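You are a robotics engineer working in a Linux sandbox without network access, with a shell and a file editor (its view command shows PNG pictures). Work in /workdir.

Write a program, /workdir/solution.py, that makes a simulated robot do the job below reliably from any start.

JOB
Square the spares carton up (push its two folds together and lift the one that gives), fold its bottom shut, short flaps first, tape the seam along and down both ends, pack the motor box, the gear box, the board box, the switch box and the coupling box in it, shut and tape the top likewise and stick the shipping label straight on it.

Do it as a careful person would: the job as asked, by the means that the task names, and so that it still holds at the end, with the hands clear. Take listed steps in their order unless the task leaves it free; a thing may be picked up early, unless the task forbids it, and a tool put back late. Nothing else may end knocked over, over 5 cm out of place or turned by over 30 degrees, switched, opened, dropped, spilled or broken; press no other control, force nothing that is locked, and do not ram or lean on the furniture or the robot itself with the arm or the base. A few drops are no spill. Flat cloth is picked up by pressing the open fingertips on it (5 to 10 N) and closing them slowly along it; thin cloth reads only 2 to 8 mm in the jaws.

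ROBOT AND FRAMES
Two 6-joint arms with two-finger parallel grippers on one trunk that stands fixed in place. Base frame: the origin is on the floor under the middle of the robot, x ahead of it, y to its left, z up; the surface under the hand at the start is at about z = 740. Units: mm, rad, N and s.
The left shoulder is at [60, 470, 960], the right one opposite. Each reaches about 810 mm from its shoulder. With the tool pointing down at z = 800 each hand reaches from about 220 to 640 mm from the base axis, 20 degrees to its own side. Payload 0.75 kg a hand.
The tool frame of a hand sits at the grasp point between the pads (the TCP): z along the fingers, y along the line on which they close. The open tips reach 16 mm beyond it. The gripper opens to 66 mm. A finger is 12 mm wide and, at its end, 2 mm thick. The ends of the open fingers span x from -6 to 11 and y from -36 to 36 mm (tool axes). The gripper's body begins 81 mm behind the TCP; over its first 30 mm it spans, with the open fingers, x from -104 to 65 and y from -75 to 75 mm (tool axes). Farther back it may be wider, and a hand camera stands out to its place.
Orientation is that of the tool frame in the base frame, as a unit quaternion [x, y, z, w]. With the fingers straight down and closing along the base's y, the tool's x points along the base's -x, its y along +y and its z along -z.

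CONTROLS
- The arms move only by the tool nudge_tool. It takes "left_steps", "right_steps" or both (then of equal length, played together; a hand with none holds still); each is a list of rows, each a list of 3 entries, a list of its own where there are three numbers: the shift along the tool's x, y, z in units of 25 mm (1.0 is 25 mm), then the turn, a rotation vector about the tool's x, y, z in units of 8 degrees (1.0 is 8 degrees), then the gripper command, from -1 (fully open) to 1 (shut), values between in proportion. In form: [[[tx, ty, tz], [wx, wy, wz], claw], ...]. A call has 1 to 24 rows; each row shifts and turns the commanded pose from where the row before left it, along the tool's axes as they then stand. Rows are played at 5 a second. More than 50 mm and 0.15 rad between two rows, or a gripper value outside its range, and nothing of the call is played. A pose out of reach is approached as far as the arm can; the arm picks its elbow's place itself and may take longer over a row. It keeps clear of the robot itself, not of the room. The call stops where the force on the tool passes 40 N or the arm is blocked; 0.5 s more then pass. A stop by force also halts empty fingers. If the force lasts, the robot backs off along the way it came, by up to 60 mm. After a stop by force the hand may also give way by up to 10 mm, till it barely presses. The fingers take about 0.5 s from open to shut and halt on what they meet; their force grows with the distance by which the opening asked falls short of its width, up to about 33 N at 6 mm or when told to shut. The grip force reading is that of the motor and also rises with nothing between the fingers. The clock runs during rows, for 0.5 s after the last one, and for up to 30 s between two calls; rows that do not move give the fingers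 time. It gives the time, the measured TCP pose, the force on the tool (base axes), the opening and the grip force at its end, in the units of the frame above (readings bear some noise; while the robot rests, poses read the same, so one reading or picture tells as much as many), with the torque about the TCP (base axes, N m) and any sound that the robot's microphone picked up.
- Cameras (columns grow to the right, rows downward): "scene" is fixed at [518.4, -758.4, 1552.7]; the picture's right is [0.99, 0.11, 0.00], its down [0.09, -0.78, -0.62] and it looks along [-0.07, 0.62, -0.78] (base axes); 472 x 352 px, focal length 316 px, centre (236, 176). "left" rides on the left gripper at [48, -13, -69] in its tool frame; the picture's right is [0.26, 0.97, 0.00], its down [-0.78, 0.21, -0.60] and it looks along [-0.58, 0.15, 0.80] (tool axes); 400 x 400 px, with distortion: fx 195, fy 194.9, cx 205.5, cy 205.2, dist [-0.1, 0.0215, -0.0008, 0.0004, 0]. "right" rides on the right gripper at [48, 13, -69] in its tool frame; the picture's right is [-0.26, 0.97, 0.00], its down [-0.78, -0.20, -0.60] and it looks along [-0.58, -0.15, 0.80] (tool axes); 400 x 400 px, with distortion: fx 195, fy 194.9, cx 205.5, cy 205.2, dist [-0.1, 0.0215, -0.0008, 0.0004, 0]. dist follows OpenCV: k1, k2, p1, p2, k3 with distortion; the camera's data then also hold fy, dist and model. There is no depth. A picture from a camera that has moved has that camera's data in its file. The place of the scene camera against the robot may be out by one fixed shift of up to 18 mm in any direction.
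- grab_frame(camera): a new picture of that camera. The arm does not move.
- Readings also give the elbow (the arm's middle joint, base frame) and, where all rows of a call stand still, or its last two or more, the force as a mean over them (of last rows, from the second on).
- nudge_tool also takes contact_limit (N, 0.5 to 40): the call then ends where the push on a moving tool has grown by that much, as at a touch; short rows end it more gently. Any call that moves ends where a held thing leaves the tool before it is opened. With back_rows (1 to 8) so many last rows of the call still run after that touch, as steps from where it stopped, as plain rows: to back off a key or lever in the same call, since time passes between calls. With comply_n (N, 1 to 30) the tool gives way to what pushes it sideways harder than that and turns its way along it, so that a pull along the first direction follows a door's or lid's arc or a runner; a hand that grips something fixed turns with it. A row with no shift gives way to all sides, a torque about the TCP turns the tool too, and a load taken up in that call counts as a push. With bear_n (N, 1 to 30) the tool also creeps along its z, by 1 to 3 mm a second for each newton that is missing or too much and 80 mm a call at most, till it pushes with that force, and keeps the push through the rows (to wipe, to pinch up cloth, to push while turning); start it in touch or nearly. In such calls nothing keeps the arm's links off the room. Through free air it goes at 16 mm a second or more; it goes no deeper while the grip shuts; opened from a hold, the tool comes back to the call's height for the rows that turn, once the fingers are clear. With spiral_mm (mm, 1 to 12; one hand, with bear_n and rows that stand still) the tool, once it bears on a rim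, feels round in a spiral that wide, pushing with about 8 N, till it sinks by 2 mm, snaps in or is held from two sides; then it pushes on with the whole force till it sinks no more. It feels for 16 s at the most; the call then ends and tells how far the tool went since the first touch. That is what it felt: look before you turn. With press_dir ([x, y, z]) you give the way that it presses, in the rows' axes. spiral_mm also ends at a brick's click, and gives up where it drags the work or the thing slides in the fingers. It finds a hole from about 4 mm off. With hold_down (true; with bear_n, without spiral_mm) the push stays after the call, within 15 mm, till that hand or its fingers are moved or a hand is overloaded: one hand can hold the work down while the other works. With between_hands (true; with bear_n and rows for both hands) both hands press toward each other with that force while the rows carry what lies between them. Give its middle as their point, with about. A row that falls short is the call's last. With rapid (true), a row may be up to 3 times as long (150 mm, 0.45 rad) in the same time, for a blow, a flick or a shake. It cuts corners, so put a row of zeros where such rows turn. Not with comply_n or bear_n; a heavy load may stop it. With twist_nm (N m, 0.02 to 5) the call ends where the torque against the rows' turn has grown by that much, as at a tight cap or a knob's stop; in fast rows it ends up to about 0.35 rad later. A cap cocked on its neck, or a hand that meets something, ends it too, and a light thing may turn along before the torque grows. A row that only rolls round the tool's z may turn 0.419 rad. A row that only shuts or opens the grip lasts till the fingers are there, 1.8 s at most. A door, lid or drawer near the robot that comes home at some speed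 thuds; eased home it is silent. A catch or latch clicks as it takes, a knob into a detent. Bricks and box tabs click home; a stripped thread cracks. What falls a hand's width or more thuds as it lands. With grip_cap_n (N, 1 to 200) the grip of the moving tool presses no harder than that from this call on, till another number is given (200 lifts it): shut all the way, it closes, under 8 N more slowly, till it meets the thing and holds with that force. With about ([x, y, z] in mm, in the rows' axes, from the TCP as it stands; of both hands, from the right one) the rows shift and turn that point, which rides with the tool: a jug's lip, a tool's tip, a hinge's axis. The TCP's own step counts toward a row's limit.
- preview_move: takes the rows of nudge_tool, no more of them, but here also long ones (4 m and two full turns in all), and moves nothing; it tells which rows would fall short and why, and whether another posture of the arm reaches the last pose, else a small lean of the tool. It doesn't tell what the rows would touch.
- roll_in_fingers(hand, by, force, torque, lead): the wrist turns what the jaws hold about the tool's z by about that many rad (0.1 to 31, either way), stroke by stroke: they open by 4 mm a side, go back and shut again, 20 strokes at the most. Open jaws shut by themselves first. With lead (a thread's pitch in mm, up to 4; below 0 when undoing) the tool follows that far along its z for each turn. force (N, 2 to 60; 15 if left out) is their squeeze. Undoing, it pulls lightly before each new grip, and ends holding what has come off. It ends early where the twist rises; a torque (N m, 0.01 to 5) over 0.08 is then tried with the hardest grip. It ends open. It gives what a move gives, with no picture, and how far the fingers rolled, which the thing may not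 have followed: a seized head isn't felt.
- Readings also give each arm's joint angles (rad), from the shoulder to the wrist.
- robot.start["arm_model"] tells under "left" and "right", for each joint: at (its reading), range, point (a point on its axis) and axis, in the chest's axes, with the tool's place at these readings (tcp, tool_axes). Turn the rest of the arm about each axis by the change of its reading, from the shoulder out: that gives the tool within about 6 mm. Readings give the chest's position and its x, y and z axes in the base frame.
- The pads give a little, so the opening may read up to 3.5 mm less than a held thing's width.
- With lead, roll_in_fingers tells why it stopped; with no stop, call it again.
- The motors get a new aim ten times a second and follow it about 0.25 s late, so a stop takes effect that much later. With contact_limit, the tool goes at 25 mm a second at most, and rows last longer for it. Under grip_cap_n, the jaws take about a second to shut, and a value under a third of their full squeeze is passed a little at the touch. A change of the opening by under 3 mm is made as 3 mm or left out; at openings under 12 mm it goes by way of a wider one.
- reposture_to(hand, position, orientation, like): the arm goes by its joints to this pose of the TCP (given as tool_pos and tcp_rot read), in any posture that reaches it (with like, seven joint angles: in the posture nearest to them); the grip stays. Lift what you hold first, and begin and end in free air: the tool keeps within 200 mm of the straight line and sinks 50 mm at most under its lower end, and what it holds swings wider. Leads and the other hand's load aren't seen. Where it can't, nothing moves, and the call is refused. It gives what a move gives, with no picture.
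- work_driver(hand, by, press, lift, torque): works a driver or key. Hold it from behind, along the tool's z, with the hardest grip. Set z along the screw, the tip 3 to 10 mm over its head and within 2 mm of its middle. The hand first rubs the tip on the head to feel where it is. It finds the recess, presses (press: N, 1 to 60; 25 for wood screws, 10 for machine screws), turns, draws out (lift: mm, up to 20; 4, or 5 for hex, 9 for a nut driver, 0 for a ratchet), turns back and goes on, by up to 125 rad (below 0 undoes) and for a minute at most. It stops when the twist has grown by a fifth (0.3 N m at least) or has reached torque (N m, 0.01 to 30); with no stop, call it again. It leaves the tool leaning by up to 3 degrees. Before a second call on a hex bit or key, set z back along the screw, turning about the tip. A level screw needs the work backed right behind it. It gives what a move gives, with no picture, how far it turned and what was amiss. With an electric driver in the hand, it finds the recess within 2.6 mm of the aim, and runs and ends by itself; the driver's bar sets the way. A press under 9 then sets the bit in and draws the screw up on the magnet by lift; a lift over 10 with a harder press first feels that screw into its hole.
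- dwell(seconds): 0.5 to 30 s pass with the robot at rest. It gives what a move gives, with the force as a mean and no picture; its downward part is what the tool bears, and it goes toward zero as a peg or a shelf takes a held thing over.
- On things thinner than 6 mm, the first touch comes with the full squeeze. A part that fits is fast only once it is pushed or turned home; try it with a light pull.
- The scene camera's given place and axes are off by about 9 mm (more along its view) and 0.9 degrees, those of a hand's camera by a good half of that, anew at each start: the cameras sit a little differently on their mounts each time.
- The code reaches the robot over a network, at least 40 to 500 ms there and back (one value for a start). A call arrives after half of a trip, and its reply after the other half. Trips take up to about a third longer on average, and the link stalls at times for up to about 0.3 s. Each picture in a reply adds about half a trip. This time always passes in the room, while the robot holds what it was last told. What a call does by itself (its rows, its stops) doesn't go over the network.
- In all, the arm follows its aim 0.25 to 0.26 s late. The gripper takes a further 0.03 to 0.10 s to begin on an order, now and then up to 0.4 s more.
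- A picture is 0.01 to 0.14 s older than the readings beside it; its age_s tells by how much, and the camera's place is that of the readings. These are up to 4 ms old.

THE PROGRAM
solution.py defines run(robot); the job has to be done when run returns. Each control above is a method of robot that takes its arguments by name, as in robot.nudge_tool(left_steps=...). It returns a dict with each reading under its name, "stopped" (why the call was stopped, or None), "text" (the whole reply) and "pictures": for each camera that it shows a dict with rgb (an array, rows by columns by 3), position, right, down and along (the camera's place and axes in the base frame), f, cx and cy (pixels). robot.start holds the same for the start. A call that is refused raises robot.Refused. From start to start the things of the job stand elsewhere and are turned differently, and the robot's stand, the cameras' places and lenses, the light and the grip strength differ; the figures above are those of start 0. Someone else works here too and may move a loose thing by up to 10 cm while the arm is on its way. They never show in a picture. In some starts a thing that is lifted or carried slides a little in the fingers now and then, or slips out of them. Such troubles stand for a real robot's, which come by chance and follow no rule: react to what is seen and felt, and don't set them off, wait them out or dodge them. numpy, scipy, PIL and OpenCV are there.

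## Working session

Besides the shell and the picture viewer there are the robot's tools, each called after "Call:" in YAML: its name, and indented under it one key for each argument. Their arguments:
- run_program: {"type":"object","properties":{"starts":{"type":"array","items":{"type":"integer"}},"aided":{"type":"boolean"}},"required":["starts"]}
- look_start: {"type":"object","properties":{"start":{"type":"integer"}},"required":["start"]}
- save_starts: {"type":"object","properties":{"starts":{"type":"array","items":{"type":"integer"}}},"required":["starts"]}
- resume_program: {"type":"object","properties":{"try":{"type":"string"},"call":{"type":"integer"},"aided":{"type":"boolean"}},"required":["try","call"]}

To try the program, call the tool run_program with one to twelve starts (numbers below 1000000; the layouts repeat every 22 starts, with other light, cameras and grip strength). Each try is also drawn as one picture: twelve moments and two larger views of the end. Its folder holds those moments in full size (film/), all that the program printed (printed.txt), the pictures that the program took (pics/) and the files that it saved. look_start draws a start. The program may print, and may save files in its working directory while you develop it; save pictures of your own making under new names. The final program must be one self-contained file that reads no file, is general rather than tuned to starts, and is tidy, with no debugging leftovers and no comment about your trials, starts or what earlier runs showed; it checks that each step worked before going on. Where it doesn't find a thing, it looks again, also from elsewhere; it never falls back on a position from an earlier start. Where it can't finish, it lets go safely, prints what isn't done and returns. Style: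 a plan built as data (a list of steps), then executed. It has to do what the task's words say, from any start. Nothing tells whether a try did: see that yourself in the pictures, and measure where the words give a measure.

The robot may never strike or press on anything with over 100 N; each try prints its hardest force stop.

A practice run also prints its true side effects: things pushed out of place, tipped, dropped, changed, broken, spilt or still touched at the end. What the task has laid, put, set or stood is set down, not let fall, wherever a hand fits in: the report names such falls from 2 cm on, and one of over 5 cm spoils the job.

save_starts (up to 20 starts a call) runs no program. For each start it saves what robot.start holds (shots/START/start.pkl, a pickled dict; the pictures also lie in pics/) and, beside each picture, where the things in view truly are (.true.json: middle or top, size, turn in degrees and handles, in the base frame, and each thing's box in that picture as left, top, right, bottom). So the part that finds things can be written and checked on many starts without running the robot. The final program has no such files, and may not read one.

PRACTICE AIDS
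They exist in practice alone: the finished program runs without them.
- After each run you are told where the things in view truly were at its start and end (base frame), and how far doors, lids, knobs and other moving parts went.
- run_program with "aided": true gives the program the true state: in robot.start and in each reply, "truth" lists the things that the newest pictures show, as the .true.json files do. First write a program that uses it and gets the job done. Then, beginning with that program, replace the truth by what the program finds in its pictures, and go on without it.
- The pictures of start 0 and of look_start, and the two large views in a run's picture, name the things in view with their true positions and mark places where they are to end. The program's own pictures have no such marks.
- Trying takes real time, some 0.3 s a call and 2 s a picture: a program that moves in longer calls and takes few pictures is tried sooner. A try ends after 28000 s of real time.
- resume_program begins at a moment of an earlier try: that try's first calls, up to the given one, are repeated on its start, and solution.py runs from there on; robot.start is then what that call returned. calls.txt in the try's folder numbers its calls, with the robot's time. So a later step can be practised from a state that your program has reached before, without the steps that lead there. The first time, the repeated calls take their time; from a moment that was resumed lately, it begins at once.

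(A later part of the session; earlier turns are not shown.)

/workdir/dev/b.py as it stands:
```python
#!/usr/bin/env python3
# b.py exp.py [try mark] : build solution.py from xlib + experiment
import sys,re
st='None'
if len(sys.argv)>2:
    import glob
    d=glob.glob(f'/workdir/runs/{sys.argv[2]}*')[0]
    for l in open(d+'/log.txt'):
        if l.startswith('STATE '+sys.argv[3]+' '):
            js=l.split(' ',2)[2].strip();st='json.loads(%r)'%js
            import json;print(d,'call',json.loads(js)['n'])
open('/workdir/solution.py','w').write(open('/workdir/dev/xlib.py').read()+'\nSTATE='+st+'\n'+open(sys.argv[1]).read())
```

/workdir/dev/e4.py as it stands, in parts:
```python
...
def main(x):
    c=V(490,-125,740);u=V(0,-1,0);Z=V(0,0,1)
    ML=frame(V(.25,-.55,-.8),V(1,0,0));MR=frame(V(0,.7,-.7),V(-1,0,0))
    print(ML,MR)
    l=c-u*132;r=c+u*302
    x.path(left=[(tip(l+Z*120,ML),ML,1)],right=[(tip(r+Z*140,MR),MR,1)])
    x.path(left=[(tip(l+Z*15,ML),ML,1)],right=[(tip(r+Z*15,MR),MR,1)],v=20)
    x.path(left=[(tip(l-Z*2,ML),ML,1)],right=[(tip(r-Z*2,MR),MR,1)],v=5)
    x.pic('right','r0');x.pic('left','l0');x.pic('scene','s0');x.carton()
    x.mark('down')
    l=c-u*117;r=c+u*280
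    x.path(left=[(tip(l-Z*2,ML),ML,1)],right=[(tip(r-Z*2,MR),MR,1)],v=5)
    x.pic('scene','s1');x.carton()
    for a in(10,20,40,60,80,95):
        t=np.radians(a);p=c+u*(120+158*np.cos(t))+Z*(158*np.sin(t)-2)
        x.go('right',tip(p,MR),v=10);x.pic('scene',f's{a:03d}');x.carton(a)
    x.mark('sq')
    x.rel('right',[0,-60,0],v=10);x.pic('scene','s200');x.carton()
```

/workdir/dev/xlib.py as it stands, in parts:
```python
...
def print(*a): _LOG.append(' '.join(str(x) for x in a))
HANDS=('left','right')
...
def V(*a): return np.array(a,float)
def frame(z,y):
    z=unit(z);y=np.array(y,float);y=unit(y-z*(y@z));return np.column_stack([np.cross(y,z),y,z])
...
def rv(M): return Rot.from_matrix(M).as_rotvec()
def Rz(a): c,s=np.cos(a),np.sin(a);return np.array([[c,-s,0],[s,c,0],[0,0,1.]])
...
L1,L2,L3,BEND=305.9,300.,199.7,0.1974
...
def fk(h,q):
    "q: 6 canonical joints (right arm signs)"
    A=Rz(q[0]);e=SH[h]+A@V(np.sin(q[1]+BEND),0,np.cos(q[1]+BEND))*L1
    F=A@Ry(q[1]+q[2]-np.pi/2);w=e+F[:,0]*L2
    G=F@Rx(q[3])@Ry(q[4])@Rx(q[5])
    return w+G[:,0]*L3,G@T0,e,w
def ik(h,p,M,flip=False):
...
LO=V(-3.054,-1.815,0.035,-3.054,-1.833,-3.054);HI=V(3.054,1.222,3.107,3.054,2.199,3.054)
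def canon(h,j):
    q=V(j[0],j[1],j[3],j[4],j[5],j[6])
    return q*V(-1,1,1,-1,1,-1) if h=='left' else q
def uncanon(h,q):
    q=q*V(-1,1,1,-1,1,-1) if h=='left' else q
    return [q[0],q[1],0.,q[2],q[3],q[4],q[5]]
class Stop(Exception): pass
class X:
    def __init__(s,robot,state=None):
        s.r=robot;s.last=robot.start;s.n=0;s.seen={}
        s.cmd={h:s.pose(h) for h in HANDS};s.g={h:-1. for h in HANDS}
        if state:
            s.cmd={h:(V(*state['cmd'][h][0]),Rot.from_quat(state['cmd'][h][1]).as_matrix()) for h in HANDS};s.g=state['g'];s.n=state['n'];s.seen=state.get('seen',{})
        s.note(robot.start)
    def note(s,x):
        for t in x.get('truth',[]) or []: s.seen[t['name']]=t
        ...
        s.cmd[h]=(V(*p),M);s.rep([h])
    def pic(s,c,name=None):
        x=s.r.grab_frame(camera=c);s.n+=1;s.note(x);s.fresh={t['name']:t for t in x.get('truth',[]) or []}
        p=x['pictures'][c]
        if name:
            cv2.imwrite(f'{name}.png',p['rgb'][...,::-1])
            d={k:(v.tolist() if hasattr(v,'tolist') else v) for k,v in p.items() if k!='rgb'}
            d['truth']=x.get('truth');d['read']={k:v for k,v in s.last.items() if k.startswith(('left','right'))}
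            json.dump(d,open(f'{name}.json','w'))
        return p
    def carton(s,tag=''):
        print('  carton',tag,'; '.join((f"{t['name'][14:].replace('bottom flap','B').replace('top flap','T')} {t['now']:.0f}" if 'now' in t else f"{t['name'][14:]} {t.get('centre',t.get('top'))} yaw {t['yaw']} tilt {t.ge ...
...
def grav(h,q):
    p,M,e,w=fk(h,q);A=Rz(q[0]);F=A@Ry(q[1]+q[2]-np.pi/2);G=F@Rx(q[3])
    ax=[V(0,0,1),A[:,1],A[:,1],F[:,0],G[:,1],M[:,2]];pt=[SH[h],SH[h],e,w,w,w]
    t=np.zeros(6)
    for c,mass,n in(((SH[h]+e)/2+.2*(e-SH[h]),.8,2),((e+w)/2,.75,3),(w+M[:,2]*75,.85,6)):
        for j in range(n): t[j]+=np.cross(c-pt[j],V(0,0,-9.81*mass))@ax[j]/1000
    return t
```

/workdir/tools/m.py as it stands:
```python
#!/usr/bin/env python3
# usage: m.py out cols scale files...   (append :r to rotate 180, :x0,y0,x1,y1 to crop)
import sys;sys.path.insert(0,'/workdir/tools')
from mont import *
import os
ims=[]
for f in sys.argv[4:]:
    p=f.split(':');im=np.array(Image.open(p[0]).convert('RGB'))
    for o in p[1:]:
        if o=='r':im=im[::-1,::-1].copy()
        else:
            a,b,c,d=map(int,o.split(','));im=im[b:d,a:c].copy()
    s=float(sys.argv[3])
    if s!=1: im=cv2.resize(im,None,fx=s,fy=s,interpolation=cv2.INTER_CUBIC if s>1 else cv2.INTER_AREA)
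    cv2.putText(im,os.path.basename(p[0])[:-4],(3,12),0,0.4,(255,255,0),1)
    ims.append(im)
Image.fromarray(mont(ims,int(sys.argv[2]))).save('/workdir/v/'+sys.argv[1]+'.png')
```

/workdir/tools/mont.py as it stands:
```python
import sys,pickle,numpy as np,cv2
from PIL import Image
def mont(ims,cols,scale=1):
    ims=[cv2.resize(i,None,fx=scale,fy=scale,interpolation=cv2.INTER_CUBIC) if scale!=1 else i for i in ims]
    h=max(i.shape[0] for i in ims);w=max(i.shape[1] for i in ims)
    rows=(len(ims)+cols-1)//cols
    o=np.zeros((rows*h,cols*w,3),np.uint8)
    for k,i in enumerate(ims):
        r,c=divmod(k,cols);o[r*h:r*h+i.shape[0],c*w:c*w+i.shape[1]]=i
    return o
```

View /workdir/v/a.png

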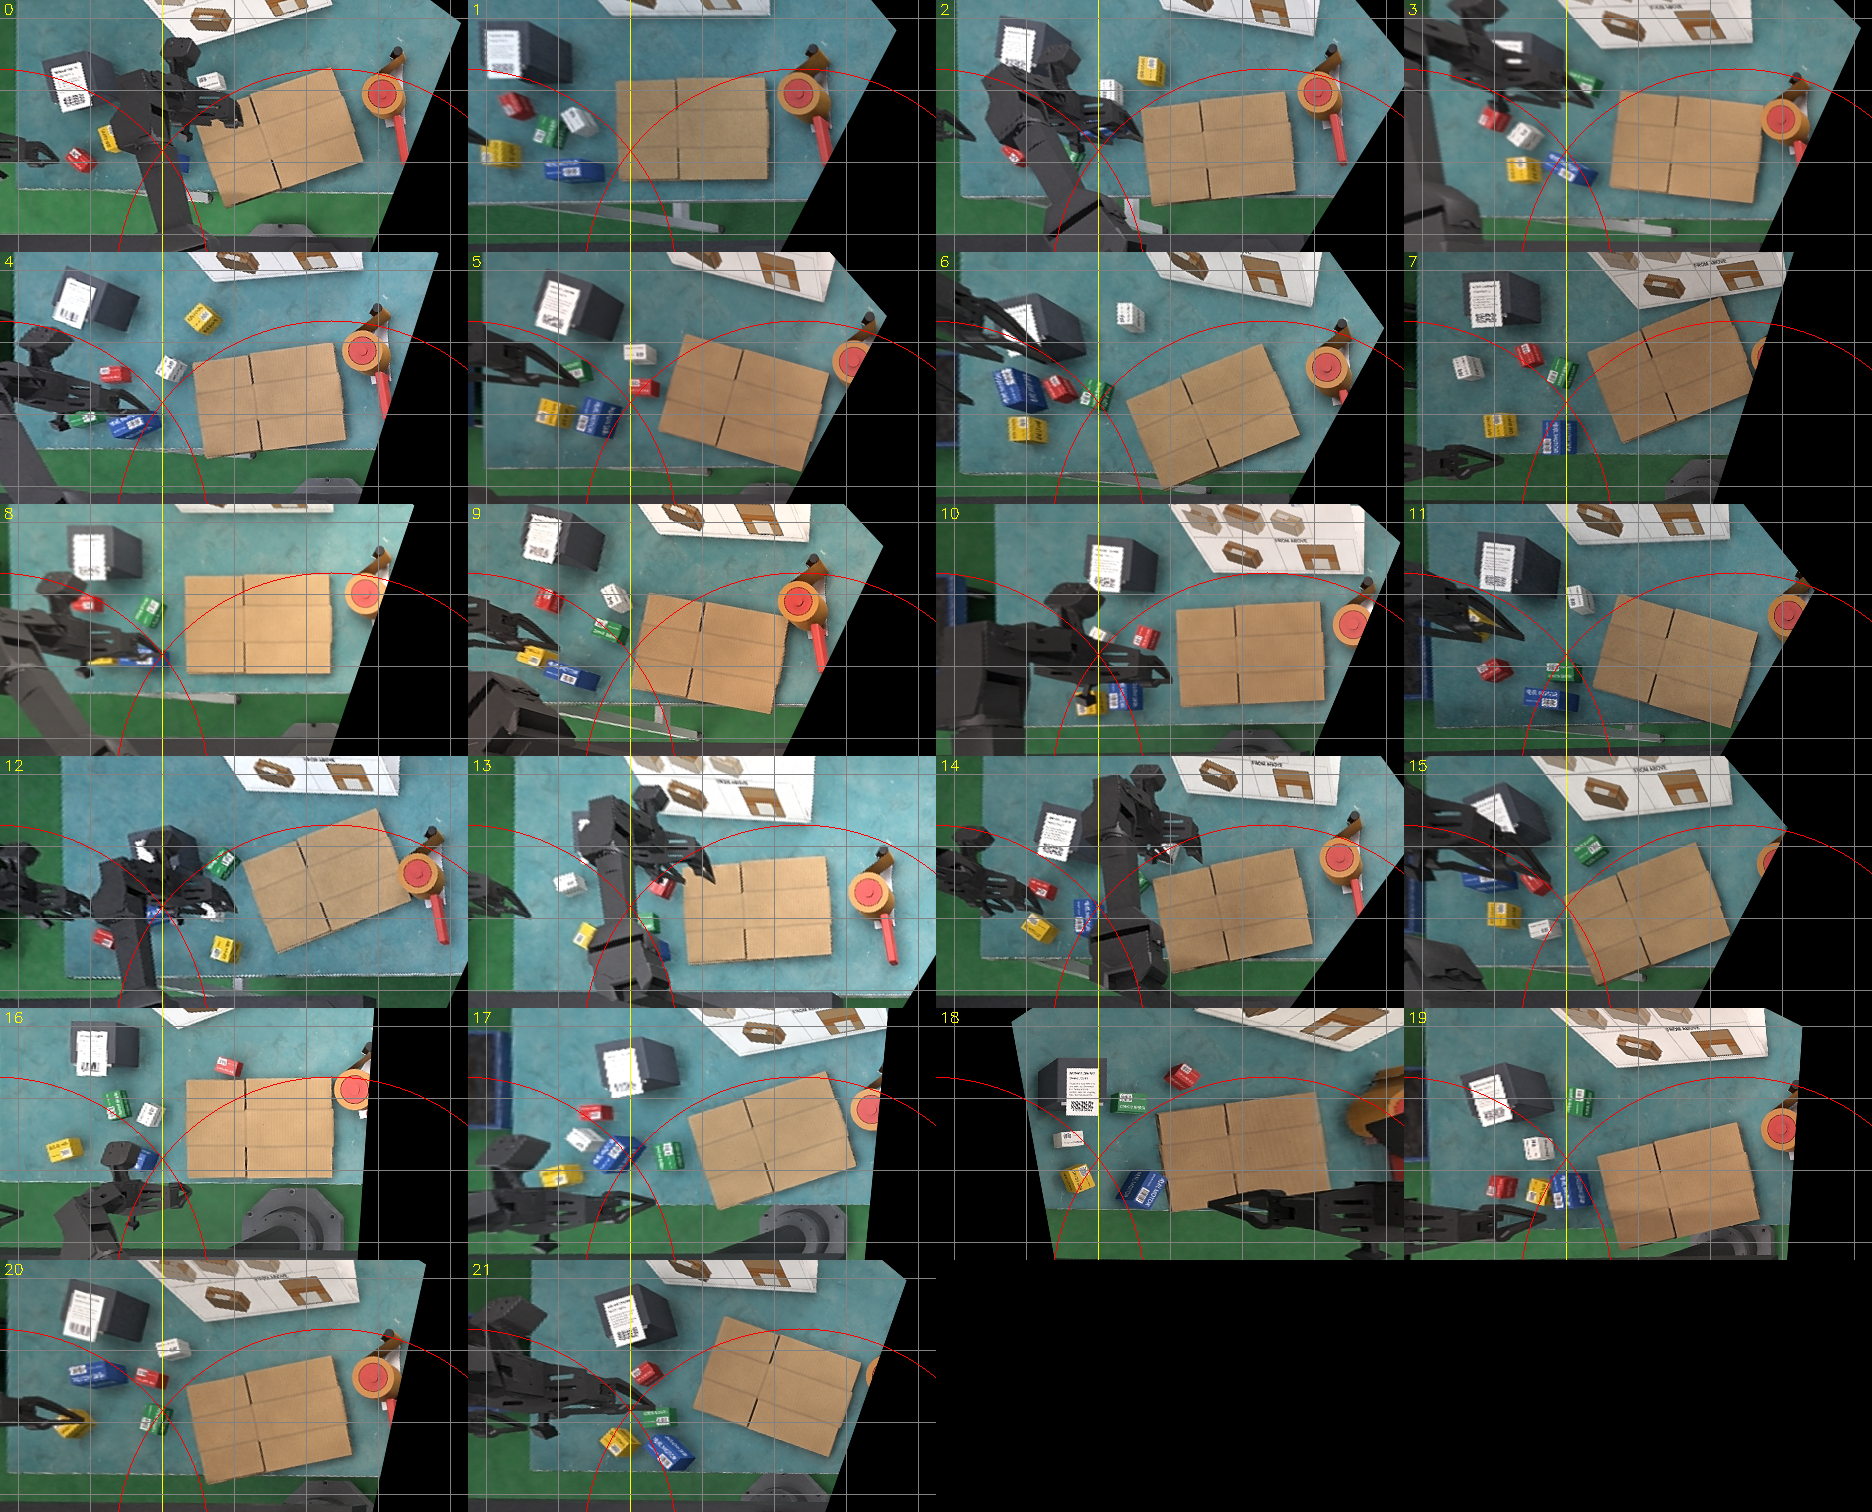

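```bash
cd /workdir; python3 - <<'E'
s=open('dev/xlib.py').read()
a=s.index('class X:');b=s.index("    def pic(s,c,name=None):")
new='''OFF={'left':np.radians([.75,1.2,-1.1,-.3,2.5,1.1]),'right':np.radians([-.9,-.3,-.1,1.1,2.2,-.6])}
def near(h,p,M,q0):
    best=None
    for f in(False,True):
        q,d=ik(h,p,M,f)
        for j in(3,5): q[j]=q0[j]+(q[j]-q0[j]+np.pi)%(2*np.pi)-np.pi
        c=np.abs(q-q0).sum()
        if best is None or c<best[0]: best=(c,q,d)
    return best[1:]
def sagband(h,q):
    g=grav(h,q);return V(0,.0023*g[1],.002*g[2],0,0,0),V(.0047,.004+.0014*abs(g[1]),.011,.004,.0025,.006)
class X:
    def __init__(s,robot,state=None):
        s.r=robot;s.last=robot.start;s.n=0;s.seen={};s.ff=1.;s.mem={}
        s.qw={h:s.q(h)+OFF[h] for h in HANDS};s.dir={h:np.zeros(6) for h in HANDS};s.bias={h:np.zeros(6) for h in HANDS}
        s.nom={h:(s.rpose(h)[0]+V(0,0,7),np.diag([-1.,1,-1])) for h in HANDS};s.g={h:-1. for h in HANDS}
        if state:
            s.nom={h:(V(*state['nom'][h][0]),Rot.from_quat(state['nom'][h][1]).as_matrix()) for h in HANDS};s.g=state['g'];s.n=state['n'];s.seen=state.get('seen',{});s.mem=state.get('mem',{})
            for k in('qw','dir','bias'): setattr(s,k,{h:V(*state[k][h]) for h in HANDS})
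        s.note(robot.start)
    @property
    def cmd(s): return {h:fk(h,s.qw[h])[:2] for h in HANDS}
    def note(s,x):
        for t in x.get('truth',[]) or []: s.seen[t['name']]=t
    def mark(s,name=''):
        print('STATE',name,json.dumps(dict(n=s.n,g=s.g,mem=s.mem,nom={h:[s.nom[h][0].tolist(),Rot.from_matrix(s.nom[h][1]).as_quat().tolist()] for h in HANDS},seen=s.seen,**{k:{h:getattr(s,k)[h].tolist() for h in HANDS} for k in('qw','dir','bias')})))
    def rpose(s,h):
        return np.array(s.last[h+'_tool_pos'],float),Rot.from_quat(s.last[h+'_tcp_rot']).as_matrix()
    def pose(s,h): return fk(h,s.q(h)+OFF[h])[:2]
    def q(s,h): return canon(h,s.last[h+'_joint angles'])
    def rep(s,hs):
        for h in hs:
            p,M=s.cmd[h];q,Q=s.pose(h)
            print(f'#{s.n} {h[0]} at',q,'e',q-p,'r',np.degrees(rv(Q@M.T)),'F',V(*s.last[h+'_contact_force']),'g',s.last[h+'_finger_gap'],s.last['stopped'] or '')
        for l in s.last['text'].split('\\n'):
            if l and not any(l.startswith(k) for k in('time','left_','right_','chest','left joints','right joints')): print('   >>',l[:300])
    def aim(s,h,p,M):
        q,d=near(h,p,M,s.qw[h])
        if d>600 or np.any(q<LO) or np.any(q>HI): print('UNREACHABLE',h,p,d,np.round(q,2).tolist());raise Stop
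        s.dir[h]=np.clip(s.dir[h]+(q-s.qw[h])/.004,-1,1);s.qw[h]=q;sag,band=sagband(h,q)
        qc=q-OFF[h]-sag-s.bias[h]+s.ff*band*s.dir[h];qc[2]=max(qc[2],BEND+.2)
        return fk(h,qc)[:2]
    def resync(s,h):
        s.nom[h]=s.rpose(h);s.qw[h]=s.q(h)+OFF[h];s.dir[h]*=0
    def learn(s,h):
        "take the rest error as load"
        s.bias[h]=s.bias[h]+(s.q(h)+OFF[h]-s.qw[h])*V(0,1,1,1,1,1)
    def path(s,left=None,right=None,v=36,w=0.12,quiet=False,**kw):
        "lists of (p,M[,g]) waypoints; same length if both"
        W={h:x for h,x in(('left',left),('right',right)) if x};rows={h:[] for h in W};poses={h:[] for h in W}
        cur={h:s.cmd[h] for h in W};nom={h:s.nom[h] for h in W};keep=({h:s.qw[h] for h in W},{h:s.dir[h] for h in W})
        try:
          for k in range(len(next(iter(W.values())))):
            n=1;seg={}
            for h in W:
                p0,M0=cur[h];x=W[h][k];p=p0 if x[0] is None else V(*x[0]);M=M0 if x[1] is None else x[1]
                if len(x)>2: s.g[h]=float(x[2])
                r=rv(M0.T@M);seg[h]=(p0,M0,p,r,s.g[h]);cur[h]=(p,M)
                n=int(max(n,np.ceil(np.linalg.norm(p-p0)/v-1e-6),np.ceil(np.linalg.norm(r)/w-1e-6)))
            for h in W:
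                p0,M0,p,r,g=seg[h]
                for i in range(1,n+1):
                    a,A=s.aim(h,p0+(p-p0)*i/n,M0@Rot.from_rotvec(r*i/n).as_matrix());b,B=nom[h]
                    d=B.T@(a-b);t=rv(B.T@A);d*=min(1,49.5/(np.linalg.norm(d)+1e-9));t*=min(1,.149/(np.linalg.norm(t)+1e-9))
                    nom[h]=(b+B@d,B@Rot.from_rotvec(t).as_matrix())
                    rows[h].append([(d/25).tolist(),(t/np.radians(8)).tolist(),g]);poses[h].append(nom[h])
        except Stop:
            s.qw.update(keep[0]);s.dir.update(keep[1]);raise
        N=len(next(iter(rows.values())))
        for i in range(0,N,24):
            s.last=s.r.nudge_tool(**{h+'_steps':rows[h][i:i+24] for h in W},**kw);s.n+=1;s.note(s.last)
            for h in W: s.nom[h]=poses[h][min(i+23,N-1)]
            if s.last['stopped'] or (not quiet and i+24>=N): s.rep(W)
            if 'out of reach' in s.last['text']:
                s.rep(W)
                for h in W:
                    if h+' hand out of reach' in s.last['text']: s.resync(h)
            if s.last['stopped']:
                for h in W: s.resync(h)
                return s.last['stopped']
        DATA.append(dict(n=s.n,kw=kw,want={h:s.qw[h].tolist() for h in W},dir={h:s.dir[h].tolist() for h in W},read={k:v for k,v in s.last.items() if k.startswith(('left','right','stopped','time'))}))
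    def go(s,h,p=None,M=None,g=None,**kw):
        return s.path(**{h:[(p,M) if g is None else (p,M,g)]},**kw)
    def rel(s,h,d,**kw): return s.go(h,s.cmd[h][0]+V(*d),**kw)
    def grip(s,h,g,**kw): return s.path(**{h:[(None,None,g)]*3},**kw)
    def repost(s,h,p,M,flip=False):
        q,d=ik(h,p,M,flip);s.qw[h]=q;s.dir[h]*=0;a,A=s.aim(h,p,M)
        s.last=s.r.reposture_to(hand=h,position=list(map(float,a)),orientation=Rot.from_matrix(A).as_quat().tolist(),like=list(map(float,uncanon(h,q))));s.n+=1
        s.nom[h]=(a,A);s.rep([h])
'''
s=s[:a]+new+s[b:]
s=s.replace("d['truth']=x.get('truth')","d['est']={h:[a.tolist() for a in s.pose(h)] for h in HANDS};d['truth']=x.get('truth')")
s+='''
Z=V(0,0,1)
def tip(p,M,x=0,y=0): return V(*p)-M@V(x,y,16)
def toward(az,el):
    a,e=np.radians([az,el]);return V(np.cos(a)*np.cos(e),np.sin(a)*np.cos(e),-np.sin(e))
'''
open('dev/xlib.py','w').write(s)
E
cat > dev/e6.py <<'E'
def main(x):
    c=V(490,-125,740);u=V(0,-1,0);v=V(1,0,0)
    # left: shut fingers, thin side along the fold, leaning only along the fold line
    ML=frame(v*np.sin(.6)-Z*np.cos(.6),-u)
    # right: open, lower finger as a wedge
    MR=frame(toward(90,50),V(0,0,1))
    if MR[0,0]>0: MR=MR@Rz(np.pi)
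    sg=-np.sign(MR[2,1])
    print(ML,MR,sg,ik('right',c+u*300,MR))
    l=c-u*135;r=c+u*305;lo=lambda p,M:tip(p,M,2,sg*34)
    x.path(left=[(tip(l+Z*120,ML),ML,1)],right=[(lo(r+Z*140,MR),MR,-1)])
    x.path(left=[(tip(l+Z*15,ML),ML,1)],right=[(lo(r+Z*15,MR),MR,-1)],v=20)
    x.path(left=[(tip(l+Z*0,ML),ML,1)],right=[(lo(r-Z*3,MR),MR,-1)],v=5)
    x.pic('right','r0');x.pic('left','l0');x.pic('scene','s0');x.carton()
    x.mark('down')
    l=c-u*121;r=c+u*275
    x.path(left=[(tip(l,ML),ML,1)],right=[(lo(r-Z*3,MR),MR,-1)],v=5)
    x.pic('right','r1');x.pic('left','l1');x.pic('scene','s1');x.carton()
    for a in(10,20,40):
        t=np.radians(a);p=c+u*(120+158*np.cos(t))+Z*(158*np.sin(t)-5)
        x.go('right',lo(p,MR),v=10);x.pic('scene',f's{a:03d}');x.carton(a)
    x.pic('right','r2');x.pic('left','l2')
E
python3 dev/b.py dev/e6.py
```

```text
(no output)
```

Call:
run_program:
  starts: [1]
  aided: true

```text
start 1: the program ran to its end; ended at 15 s after 18 calls; force stops 1, the hardest at 40 N; side effects: none; picture: runs/012_start1/film.png
truly, at the start (base frame, mm): motor box middle [375.0, 85.0, 763.0], turned -87.0 degrees; spares carton inside top [445.0, -125.0, 828.0], turned -90.0 degrees; gear box middle [424.0, 287.0, 756.0], turned 179.0 degrees; board box middle [484.0, 161.0, 751.0], turned 162.0 degrees; switch box middle [553.0, 245.0, 753.0], turned -156.0 degrees; coupling box middle [508.0, 78.0, 755.0], turned 30.0 degrees; shipping label middle [645.0, 175.0, 815.0], turned -90.0 degrees; spares carton left bottom flap middle [400.0, -90.0, 749.0], turned to 0.0 degrees (shut 90.0, open 0.0); spares carton front bottom flap middle [396.0, -125.0, 742.0], turned to 0.0 degrees (shut 90.0, open 0.0); spares carton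 left wall middle [490.0, -90.0, 749.0], turned to 2.0 degrees (shut 90.0, open 0.0); spares carton back bottom flap middle [396.0, -295.0, 752.0], turned to 0.0 degrees (shut 90.0, open 0.0); spares carton right bottom flap middle [400.0, -330.0, 745.0], turned to -0.0 degrees (shut 90.0, open 0.0); spares carton back wall middle [490.0, -295.0, 752.0], turned to 178.0 degrees (shut 90.0, open 0.0); spares carton left top flap middle [580.0, -90.0, 749.0], turned to 0.0 degrees (shut 90.0, open 0.0); spares carton front top flap middle [584.0, -125.0, 742.0], turned to 0.0 degrees (shut 90.0, open 0.0); spares carton right wall middle [490.0, -330.0, 745.0], turned to 2.0 degrees (shut 90.0, open 0.0)
truly, at the end (base frame, mm): spares carton middle [489.0, -107.0, 742.0], turned -90.0 degrees; motor box middle [375.0, 85.0, 763.0], turned -87.0 degrees; spares carton inside top [445.0, -107.0, 828.0], turned -90.0 degrees; gear box middle [424.0, 287.0, 756.0], turned 179.0 degrees; board box middle [484.0, 161.0, 751.0], turned 162.0 degrees; switch box middle [553.0, 245.0, 753.0], turned -156.0 degrees; coupling box middle [508.0, 78.0, 755.0], turned 30.0 degrees; shipping label middle [645.0, 175.0, 815.0], turned -90.0 degrees; spares carton left wall middle [489.0, -72.0, 749.0], turned to 2.0 degrees (shut 90.0, open 0.0); spares carton left bottom flap middle [399.0, -72.0, 749.0], turned to 0.0 degrees (shut 90.0, open 0.0); spares carton left top flap middle [579.0, -72.0, 749.0], turned to 0.0 degrees (shut 90.0, open 0.0); spares carton right wall middle [489.0, -312.0, 745.0], turned to 2.0 degrees (shut 90.0, open 0.0); spares carton front bottom flap middle [396.0, -107.0, 742.0], turned to 0.0 degrees (shut 90.0, open 0.0); spares carton front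 top flap middle [583.0, -107.0, 742.0], turned to 0.0 degrees (shut 90.0, open 0.0); spares carton back wall middle [489.0, -277.0, 752.0], turned to 178.0 degrees (shut 90.0, open 0.0); spares carton right top flap middle [579.0, -312.0, 745.0], turned to -0.0 degrees (shut 90.0, open 0.0)
truly, parts that move: spares carton left bottom flap turns from 90 (shut) to 0 (open) degrees: 0 at the start, 0 to 0 on the way, 0 at the end; spares carton front bottom flap turns from 90 (shut) to 0 (open) degrees: 0 at the start, 0 to 0 on the way, 0 at the end; spares carton left wall turns from 90 (shut) to 0 (open) degrees: 2 at the start, 2 to 2 on the way, 2 at the end; spares carton back bottom flap turns from 90 (shut) to 0 (open) degrees: 0 at the start, 0 to 0 on the way, 0 at the end; spares carton right bottom flap turns from 90 (shut) to 0 (open) degrees: -0 at the start, -0 to -0 on the way, -0 at the end; spares carton back wall turns from 90 (shut) to 0 (open) degrees: 178 at the start, 178 to 178 on the way, 178 at the end; spares carton left top flap turns from 90 (shut) to 0 (open) degrees: 0 at the start, 0 to 0 on the way, 0 at the end; spares carton front top flap turns from 90 (shut) to 0 (open) degrees: 0 at the start, 0 to 0 on the way, 0 at the end
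```

```bash
cd /workdir; dev/p 012 220; cd runs/012_start1; python3 ../../tools/m.py a 4 1 r0.png:r l0.png:r s0.png r1.png:r l1.png:r s1.png s040.png r2.png:r
```

```text
/workdir/runs/012_start1
[[-0.8 -0.   0.6]
 [ 0.   1.   0. ]
 [-0.6  0.  -0.8]] [[-1.   0.   0. ]
 [ 0.   0.8  0.6]
 [ 0.   0.6 -0.8]] -1.0 (array([-0.2,  0.8,  1.7,  0.8,  1. , -0.8]), np.float64(443.1043614805946))
#1 l at [480.5  10.9 871.3] e [-0.5  0.9 -1.9] r [ 0.2  0.7 -0. ] F [-8.  14.8  0.9] g 0.0 
#1 r at [ 494.  -414.1  914.3] e [2.  0.1 0.2] r [-0.3 -0.   0.2] F [-9.4  0.6  1.2] g 66.0 
#2 l at [479.3   9.2 765.2] e [-1.7 -0.8 -3. ] r [ 0.4  0.6 -0.4] F [-4.7 10.   4.6] g 0.0 
#2 r at [ 490.4 -412.6  789. ] e [-1.6  1.6 -0.1] r [0.2 0.6 0.4] F [-7.6  1.   8.7] g 66.0 
#3 l at [480.    9.1 750.6] e [-1.  -0.9 -2.6] r [ 0.5  0.4 -0.3] F [  8.5 -11.4  -3.4] g 0.0 stopped in row 4 (right hand): the force on the tool passed its limit at 40 N (the readings are from after the stop); the comm
#3 r at [ 493.  -412.9  789.5] e [ 1.   1.3 18.3] r [ 0.5  0.8 -0.2] F [-2.5 -0.9  3.4] g 65.8 stopped in row 4 (right hand): the force on the tool passed its limit at 40 N (the readings are from after the stop); the com
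   >> stops so far: 1, the hardest at 40 N
   >> stopped in row 4 (right hand): the force on the tool passed its limit at 40 N (the readings are from after the stop); the commanded pose is now the measured one
  carton   [490.0, -125.0, 742.0] yaw -90.0 tilt 0; back wall 178; left wall 2; right wall 2
#7 l at [484.2  -6.9 767.4] e [ 3.2 -2.9 14.2] r [-0.9 -0.4  0.1] F [-10.2  16.7   4.9] g 0.0 
#7 r at [ 501.2 -400.1  783.9] e [  9.2 -15.9  12.8] r [-0.5 -1.5 -1.9] F [-5.7 -6.2 19.7] g 66.0 
   >> stops so far: 1, the hardest at 40 N
  carton   [488.0, -122.0, 742.0] yaw -89.0 tilt 0; back wall 178; left wall 2; right wall 2
#11 r at [ 494.  -384.9  799.2] e [ 2.  -0.1  2.6] r [-0.4 -0.9  0.1] F [ 8.  -0.8 -6.2] g 66.0 
   >> stops so far: 1, the hardest at 40 N
  carton 10  [489.0, -107.0, 742.0] yaw -90.0 tilt 0; back wall 178; left wall 2; right wall 2
#13 r at [ 493.2 -377.5  825. ] e [1.2 0.2 1.8] r [-0.4 -0.7  0.1] F [ 6.7 -1.2 -6.3] g 66.0 
   >> stops so far: 1, the hardest at 40 N
  carton 20  [489.0, -107.0, 742.0] yaw -90.0 tilt 0; back wall 178; left wall 2; right wall 2
#15 r at [ 495.4 -351.4  876.1] e [ 3.4 -1.1  5.4] r [-0.6 -1.5  0.2] F [ 2.3 -1.1 -5.8] g 66.0 
   >> stops so far: 1, the hardest at 40 N
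  carton 40  [489.0, -107.0, 742.0] yaw -90.0 tilt 0; back wall 178; left wall 2; right wall 2
```

View /workdir/v/a.png

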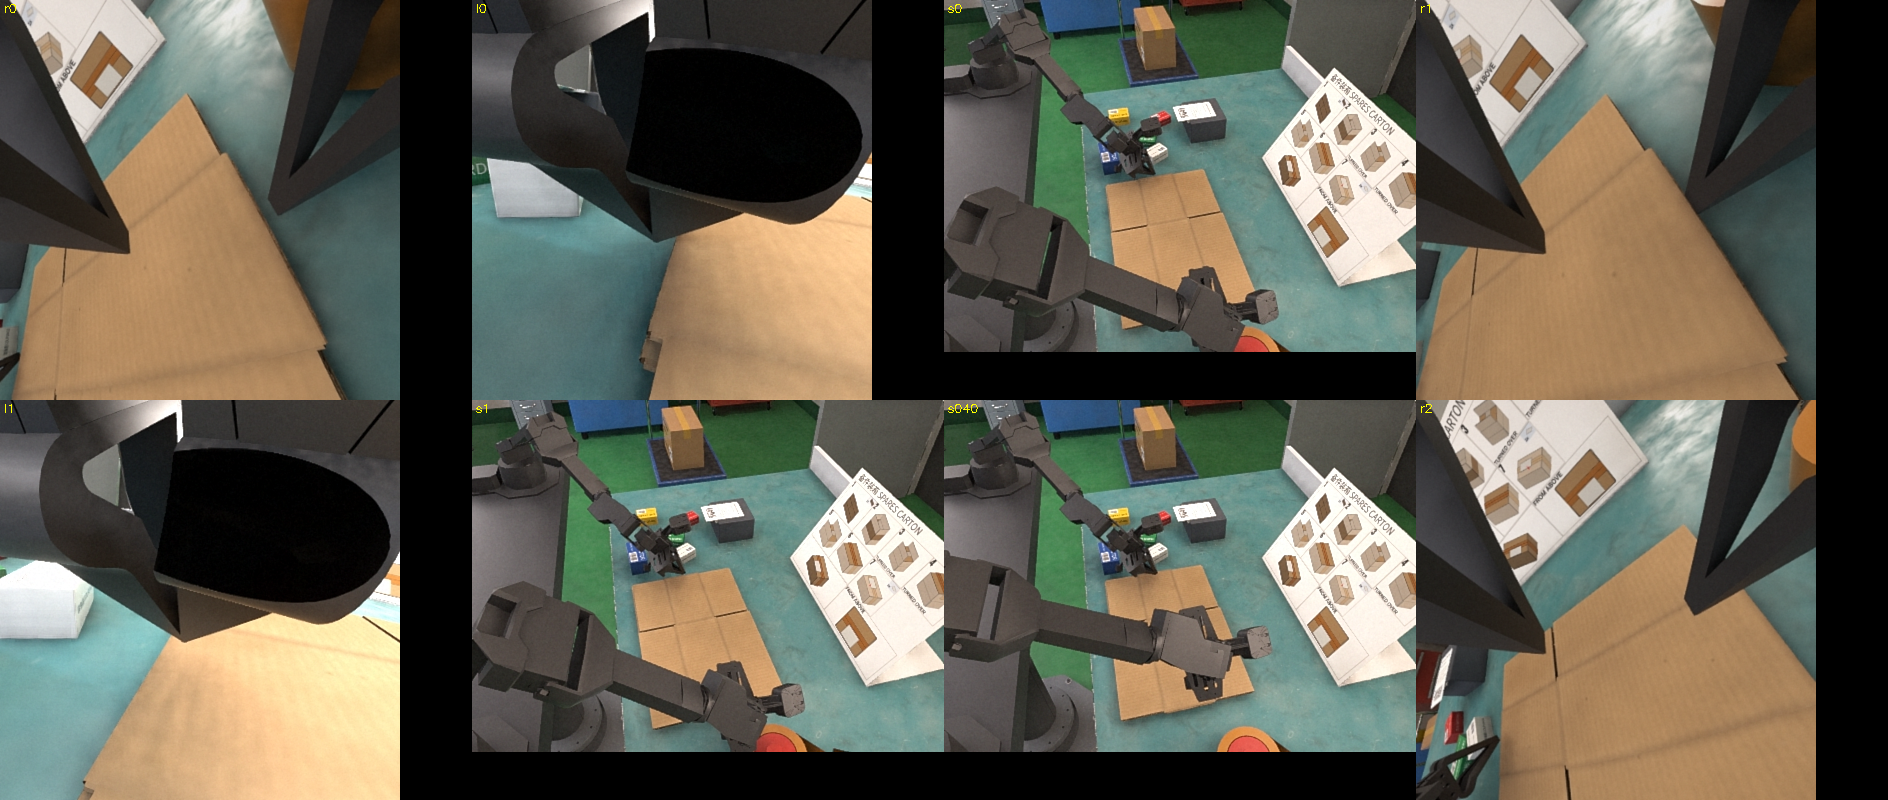

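```bash
cd /workdir; cat > dev/e6.py <<'E'
def main(x):
    c=V(490,-125,740);u=V(0,-1,0);v=V(1,0,0)
    ML=frame(v*np.sin(.6)-Z*np.cos(.6)+u*.1,-u)
    MR=frame(toward(90,60),V(0,0,1))
    if MR[0,0]>0: MR=MR@Rz(np.pi)
    l=c-u*135;r=c+u*302-v*20;lo=lambda p,M:tip(p,M,2)
    x.path(left=[(tip(l+Z*120,ML),ML,1)],right=[(lo(r+Z*140,MR),MR,1)])
    x.path(left=[(tip(l+Z*15,ML),ML,1)],right=[(lo(r+Z*15,MR),MR,1)],v=20)
    x.path(left=[(tip(l+Z*1,ML),ML,1)],right=[(lo(r+Z*2,MR),MR,1)],v=3)
    x.pic('scene','s0');x.carton()
    x.mark('down')
    l=c-u*119;r=c+u*280-v*20
    x.path(left=[(tip(l,ML),ML,1)],right=[(lo(r+Z*2,MR),MR,1)],v=3)
    x.pic('scene','s1');x.carton()
    for a in(5,10,20,40):
        t=np.radians(a);p=c+u*(120+160*np.cos(t))+Z*(160*np.sin(t)-4)-v*20
        x.go('right',lo(p,MR),v=6);x.pic('scene',f's{a:03d}');x.carton(a)
    x.mark('40')
E
python3 dev/b.py dev/e6.py
```

```text
(no output)
```

Call:
run_program:
  starts: [1]
  aided: true

```text
start 1: the program ran to its end; ended at 17 s after 14 calls; force stops 0; side effects: sc carton right is still touched; sc carton left is still touched; picture: runs/013_start1/film.png
truly, at the start (base frame, mm): motor box middle [375.0, 85.0, 763.0], turned -87.0 degrees; spares carton inside top [445.0, -125.0, 828.0], turned -90.0 degrees; gear box middle [424.0, 287.0, 756.0], turned 179.0 degrees; board box middle [484.0, 161.0, 751.0], turned 162.0 degrees; switch box middle [553.0, 245.0, 753.0], turned -156.0 degrees; coupling box middle [508.0, 78.0, 755.0], turned 30.0 degrees; shipping label middle [645.0, 175.0, 815.0], turned -90.0 degrees; spares carton left bottom flap middle [400.0, -90.0, 749.0], turned to 0.0 degrees (shut 90.0, open 0.0); spares carton front bottom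 flap middle [396.0, -125.0, 742.0], turned to 0.0 degrees (shut 90.0, open 0.0); spares carton left wall middle [490.0, -90.0, 749.0], turned to 2.0 degrees (shut 90.0, open 0.0); spares carton back bottom flap middle [396.0, -295.0, 752.0], turned to 0.0 degrees (shut 90.0, open 0.0); spares carton right bottom flap middle [400.0, -330.0, 745.0], turned to -0.0 degrees (shut 90.0, open 0.0); spares carton back wall middle [490.0, -295.0, 752.0], turned to 178.0 degrees (shut 90.0, open 0.0); spares carton left top flap middle [580.0, -90.0, 749.0], turned to 0.0 degrees (shut 90.0, open 0.0); spares carton front top flap middle [584.0, -125.0, 742.0], turned to 0.0 degrees (shut 90.0, open 0.0); spares carton right wall middle [490.0, -330.0, 745.0], turned to 2.0 degrees (shut 90.0, open 0.0)
truly, at the end (base frame, mm): motor box middle [375.0, 85.0, 763.0], turned -87.0 degrees; spares carton inside top [453.0, -100.0, 855.0], turned -90.0 degrees; gear box middle [424.0, 287.0, 756.0], turned 179.0 degrees; board box middle [484.0, 161.0, 751.0], turned 162.0 degrees; switch box middle [553.0, 245.0, 753.0], turned -156.0 degrees; coupling box middle [508.0, 78.0, 755.0], turned 30.0 degrees; shipping label middle [645.0, 175.0, 815.0], turned -90.0 degrees; spares carton left wall middle [497.0, -85.0, 769.0], turned to 2.0 degrees (shut 90.0, open 0.0); spares carton right wall middle [498.0, -320.0, 822.0], turned to 2.0 degrees (shut 90.0, open 0.0); spares carton left bottom flap middle [407.0, -86.0, 768.0], turned to 0.0 degrees (shut 90.0, open 0.0); spares carton right bottom flap middle [408.0, -320.0, 822.0], turned to -0.0 degrees (shut 90.0, open 0.0); spares carton left top flap middle [587.0, -85.0, 769.0], turned to 0.0 degrees (shut 90.0, open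 0.0); spares carton back wall middle [497.0, -284.0, 821.0], turned to 178.0 degrees (shut 90.0, open 0.0); spares carton front bottom flap middle [403.0, -121.0, 770.0], turned to 0.0 degrees (shut 90.0, open 0.0); spares carton back bottom flap middle [404.0, -284.0, 821.0], turned to 0.0 degrees (shut 90.0, open 0.0); red tape gun middle [524.0, -546.0, 769.0], turned 10.0 degrees
truly, parts that move: spares carton left bottom flap turns from 90 (shut) to 0 (open) degrees: 0 at the start, 0 to 0 on the way, 0 at the end; spares carton front bottom flap turns from 90 (shut) to 0 (open) degrees: 0 at the start, 0 to 0 on the way, 0 at the end; spares carton left wall turns from 90 (shut) to 0 (open) degrees: 2 at the start, 2 to 2 on the way, 2 at the end; spares carton back bottom flap turns from 90 (shut) to 0 (open) degrees: 0 at the start, 0 to 0 on the way, 0 at the end; spares carton right bottom flap turns from 90 (shut) to 0 (open) degrees: -0 at the start, -0 to -0 on the way, -0 at the end; spares carton back wall turns from 90 (shut) to 0 (open) degrees: 178 at the start, 178 to 178 on the way, 178 at the end; spares carton left top flap turns from 90 (shut) to 0 (open) degrees: 0 at the start, 0 to 0 on the way, 0 at the end; spares carton front top flap turns from 90 (shut) to 0 (open) degrees: 0 at the start, 0 to 0 on the way, 0 at the end
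```

```bash
cd /workdir; dev/p 013 200
```

```text
/workdir/runs/013_start1
#1 l at [481.5  12.7 872.5] e [ 0.5  1.1 -0.7] r [0.1 0.4 0.1] F [-7.5 13.7  1.3] g 0.0 
#1 r at [ 474.3 -435.2  894.2] e [ 2.3 -0.2  0.4] r [0.2 0.3 0.2] F [-9.3  0.6  1.4] g 0.0 
#2 l at [478.9  13.9 762.8] e [-2.1  2.3 -5.4] r [0.6 0.7 0. ] F [-6.4 12.4  5. ] g 0.0 
#2 r at [ 468.1 -434.9  765.7] e [-3.9  0.1 -3.1] r [ 0.1  0.8 -0. ] F [-7.2  0.9  4.3] g 0.0 
#3 l at [481.5   9.6 753.7] e [ 0.5 -2.  -0.4] r [-0.1  0.2 -0.3] F [-3.7  8.1  4.5] g 0.0 
#3 r at [ 471.2 -434.7  755.8] e [-0.8  0.3 -0.1] r [ 0.2  0.7 -0.1] F [-8.4  0.3  4.7] g 0.0 
  carton  back wall 178; left wall 2
#5 l at [483.9   0.8 751.2] e [ 2.8  5.2 -2. ] r [1.1 0.3 0.8] F [-13.2  19.5   7.5] g 0.0 
#5 r at [ 473.5 -427.7  756.6] e [  1.5 -14.7   0.7] r [-0.2  0.1 -1.2] F [ 5.3 -8.8 -1.3] g 0.0 
  carton  back wall 178; left wall 2
#7 r at [ 472.7 -427.6  762.8] e [  0.7 -15.2  -1. ] r [-0.8  0.1 -1.3] F [ 7.4 -8.1 -6.9] g 0.0 
  carton 5 back wall 178; left wall 2
#9 r at [ 472.6 -427.1  775.1] e [  0.6 -16.5  -2.5] r [-0.9  0.2 -1.2] F [ 6.6 -8.3 -7.5] g 0.0 
  carton 10 back wall 178; left wall 2
#11 r at [ 473.1 -424.2  802.2] e [  1.1 -20.9  -2.4] r [-1.   0.1 -1.4] F [  5.3 -10.   -5.4] g 0.0 
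  carton 20 back wall 178; left wall 2
#13 r at [ 481.2 -412.3  854.7] e [  9.2 -36.7   2. ] r [-1.7 -1.  -3.1] F [ -0.8 -14.5  -2.6] g 0.0 
  carton 40 back wall 178; left wall 2
```

```bash
cd /workdir; cat > dev/e6.py <<'E'
def main(x):
    c=V(490,-125,740);u=V(0,-1,0);v=V(1,0,0)
    ML=x.cmd['left'][1];MR=x.cmd['right'][1];lo=lambda p,M:tip(p,M,2)
    for k in range(8):
        l=c-u*(119-k*3);r=c+u*(280-k*6)-v*20
        if x.path(left=[(tip(l,ML),ML,1)],right=[(lo(r+Z*2,MR),MR,1)],v=3):break
        x.pic('scene',f's{k}');x.carton(k)
        if x.fresh['spares carton left wall']['now']>10:break
    x.mark('gave')
E
python3 dev/b.py dev/e6.py 013 down
```

```text
/workdir/runs/013_start1 call 4
```

Call:
resume_program:
  try: "013_start1"
  call: 4
  aided: true

```text
start 1: the program ran to its end; ended at 18 s after 16 calls; force stops 0; side effects: sc carton right is still touched; sc carton left is still touched; picture: runs/014_start1/film.png
truly, at the start (base frame, mm): motor box middle [375.0, 85.0, 763.0], turned -87.0 degrees; spares carton inside top [445.0, -125.0, 828.0], turned -90.0 degrees; gear box middle [424.0, 287.0, 756.0], turned 179.0 degrees; board box middle [484.0, 161.0, 751.0], turned 162.0 degrees; switch box middle [553.0, 245.0, 753.0], turned -156.0 degrees; coupling box middle [508.0, 78.0, 755.0], turned 30.0 degrees; shipping label middle [645.0, 175.0, 815.0], turned -90.0 degrees; spares carton left bottom flap middle [400.0, -90.0, 749.0], turned to 0.0 degrees (shut 90.0, open 0.0); spares carton front bottom flap middle [396.0, -125.0, 742.0], turned to 0.0 degrees (shut 90.0, open 0.0); spares carton left wall middle [490.0, -90.0, 749.0], turned to 2.0 degrees (shut 90.0, open 0.0); spares carton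 back bottom flap middle [396.0, -295.0, 752.0], turned to 0.0 degrees (shut 90.0, open 0.0); spares carton right bottom flap middle [400.0, -330.0, 745.0], turned to -0.0 degrees (shut 90.0, open 0.0); spares carton back wall middle [490.0, -295.0, 752.0], turned to 178.0 degrees (shut 90.0, open 0.0); spares carton left top flap middle [580.0, -90.0, 749.0], turned to 0.0 degrees (shut 90.0, open 0.0); spares carton front top flap middle [584.0, -125.0, 742.0], turned to 0.0 degrees (shut 90.0, open 0.0); spares carton right wall middle [490.0, -330.0, 745.0], turned to 2.0 degrees (shut 90.0, open 0.0)
truly, at the end (base frame, mm): motor box middle [375.0, 85.0, 763.0], turned -87.0 degrees; spares carton inside top [464.0, -122.0, 828.0], turned -93.0 degrees; gear box middle [424.0, 287.0, 756.0], turned 179.0 degrees; board box middle [484.0, 161.0, 751.0], turned 162.0 degrees; switch box middle [553.0, 245.0, 753.0], turned -156.0 degrees; coupling box middle [508.0, 78.0, 755.0], turned 30.0 degrees; shipping label middle [645.0, 175.0, 815.0], turned -90.0 degrees; spares carton left wall middle [510.0, -89.0, 749.0], turned to 2.0 degrees (shut 90.0, open 0.0); spares carton right wall middle [498.0, -329.0, 745.0], turned to 2.0 degrees (shut 90.0, open 0.0); spares carton left bottom flap middle [420.0, -84.0, 749.0], turned to 0.0 degrees (shut 90.0, open 0.0); spares carton right bottom flap middle [408.0, -324.0, 745.0], turned to -0.0 degrees (shut 90.0, open 0.0); spares carton back wall middle [500.0, -294.0, 752.0], turned to 178.0 degrees (shut 90.0, open 0.0); spares carton left top flap middle [600.0, -93.0, 749.0], turned to 0.0 degrees (shut 90.0, open 0.0); red tape gun middle [524.0, -546.0, 769.0], turned 10.0 degrees; spares carton front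 bottom flap middle [415.0, -119.0, 742.0], turned to 0.0 degrees (shut 90.0, open 0.0); spares carton back bottom flap middle [406.0, -289.0, 752.0], turned to 0.0 degrees (shut 90.0, open 0.0)
truly, parts that move: spares carton left bottom flap turns from 90 (shut) to 0 (open) degrees: 0 at the start, 0 to 0 on the way, 0 at the end; spares carton front bottom flap turns from 90 (shut) to 0 (open) degrees: 0 at the start, 0 to 0 on the way, 0 at the end; spares carton left wall turns from 90 (shut) to 0 (open) degrees: 2 at the start, 2 to 2 on the way, 2 at the end; spares carton back bottom flap turns from 90 (shut) to 0 (open) degrees: 0 at the start, 0 to 0 on the way, 0 at the end; spares carton right bottom flap turns from 90 (shut) to 0 (open) degrees: -0 at the start, -0 to -0 on the way, -0 at the end; spares carton back wall turns from 90 (shut) to 0 (open) degrees: 178 at the start, 178 to 178 on the way, 178 at the end; spares carton left top flap turns from 90 (shut) to 0 (open) degrees: 0 at the start, 0 to 0 on the way, 0 at the end; spares carton front top flap turns from 90 (shut) to 0 (open) degrees: 0 at the start, 0 to 0 on the way, 0 at the end
```

```bash
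cd /workdir; dev/p 014 200
```

```text
/workdir/runs/014_start1
#5 l at [483.8   0.6 750.5] e [ 2.7  5.  -2.7] r [1.1 0.4 0.7] F [-11.5  20.7   8.6] g 0.0 
#5 r at [ 473.1 -428.6  756.1] e [  1.1 -15.6   0.3] r [-0.2  0.1 -1.4] F [ 5.8 -8.8 -1.1] g 0.0 
  carton 0 back wall 178; left wall 2
#7 l at [485.8   1.1 750.5] e [ 4.8  8.5 -2.6] r [1.3 0.4 1.1] F [-12.2  22.4   9. ] g 0.0 
#7 r at [ 473.6 -428.3  756. ] e [  1.6 -21.3   0.2] r [-0.4  0.2 -1.9] F [  3.7 -11.4  -1. ] g 0.0 
  carton 1 back wall 178; left wall 2
#9 l at [488.1   1.2 750.8] e [ 7.1 11.6 -2.3] r [1.6 0.4 1.3] F [-14.1  23.2   9.1] g 0.0 
#9 r at [ 474.1 -428.3  756.4] e [  2.1 -27.3   0.6] r [-0.8 -0.2 -2.2] F [  4.9 -14.   -2.5] g 0.0 
  carton 2 back wall 178; left wall 2
#11 l at [491.9   1.9 750.5] e [10.9 15.3 -2.7] r [1.7 0.4 1.7] F [-14.3  24.5   9.3] g 0.0 
#11 r at [ 474.6 -427.1  756.2] e [  2.6 -32.1   0.4] r [-1.  -0.1 -2.7] F [  5.1 -16.1  -1.9] g 0.0 
  carton 3 back wall 178; left wall 2
#13 l at [496.3   2.1 751.1] e [15.3 18.5 -2. ] r [1.9 0.3 2.2] F [-12.8  23.8   9.5] g 0.0 
#13 r at [ 476.  -426.7  756.7] e [  4.  -37.7   0.8] r [-1.2 -0.3 -3.1] F [  4.1 -18.3  -1.9] g 0.0 
  carton 4 back wall 178; left wall 2
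#15 l at [499.6   3.5 749.8] e [18.6 22.9 -3.3] r [2.1 0.4 2.5] F [-14.9  28.8  10.3] g 0.0 
#15 r at [ 475.8 -424.6  756. ] e [  3.8 -41.6   0.2] r [-1.4 -0.2 -3.3] F [  1.6 -19.2  -0.7] g 0.0 
  carton 5 back wall 178; left wall 2
#17 l at [503.2   4.2 750.1] e [22.1 26.6 -3.1] r [2.3 0.3 2.9] F [-15.2  30.2  10.8] g 0.0 
#17 r at [ 477.6 -424.3  756.4] e [  5.6 -47.3   0.6] r [-1.6 -0.4 -3.9] F [  3.9 -21.2  -0.2] g 0.0 
  carton 6 back wall 178; left wall 2
#19 l at [505.6   4.3 751. ] e [24.6 29.7 -2.2] r [2.4 0.2 3.1] F [-15.5  30.6  11.2] g 0.0 
#19 r at [ 477.8 -423.1  756.6] e [  5.8 -52.1   0.8] r [-1.8 -0.4 -4.2] F [  2.  -23.5   1.5] g 0.0 
  carton 7 back wall 178; left wall 2
```

```bash
cd /workdir; cat > dev/e6.py <<'E'
def main(x):
    for k in range(6):
        if x.rel('right',[0,0,8],v=4):break
        x.pic('scene',f's{k}');x.carton(k)
    x.mark('gave')
E
python3 dev/b.py dev/e6.py 014 gave
```

```text
/workdir/runs/014_start1 call 20
```

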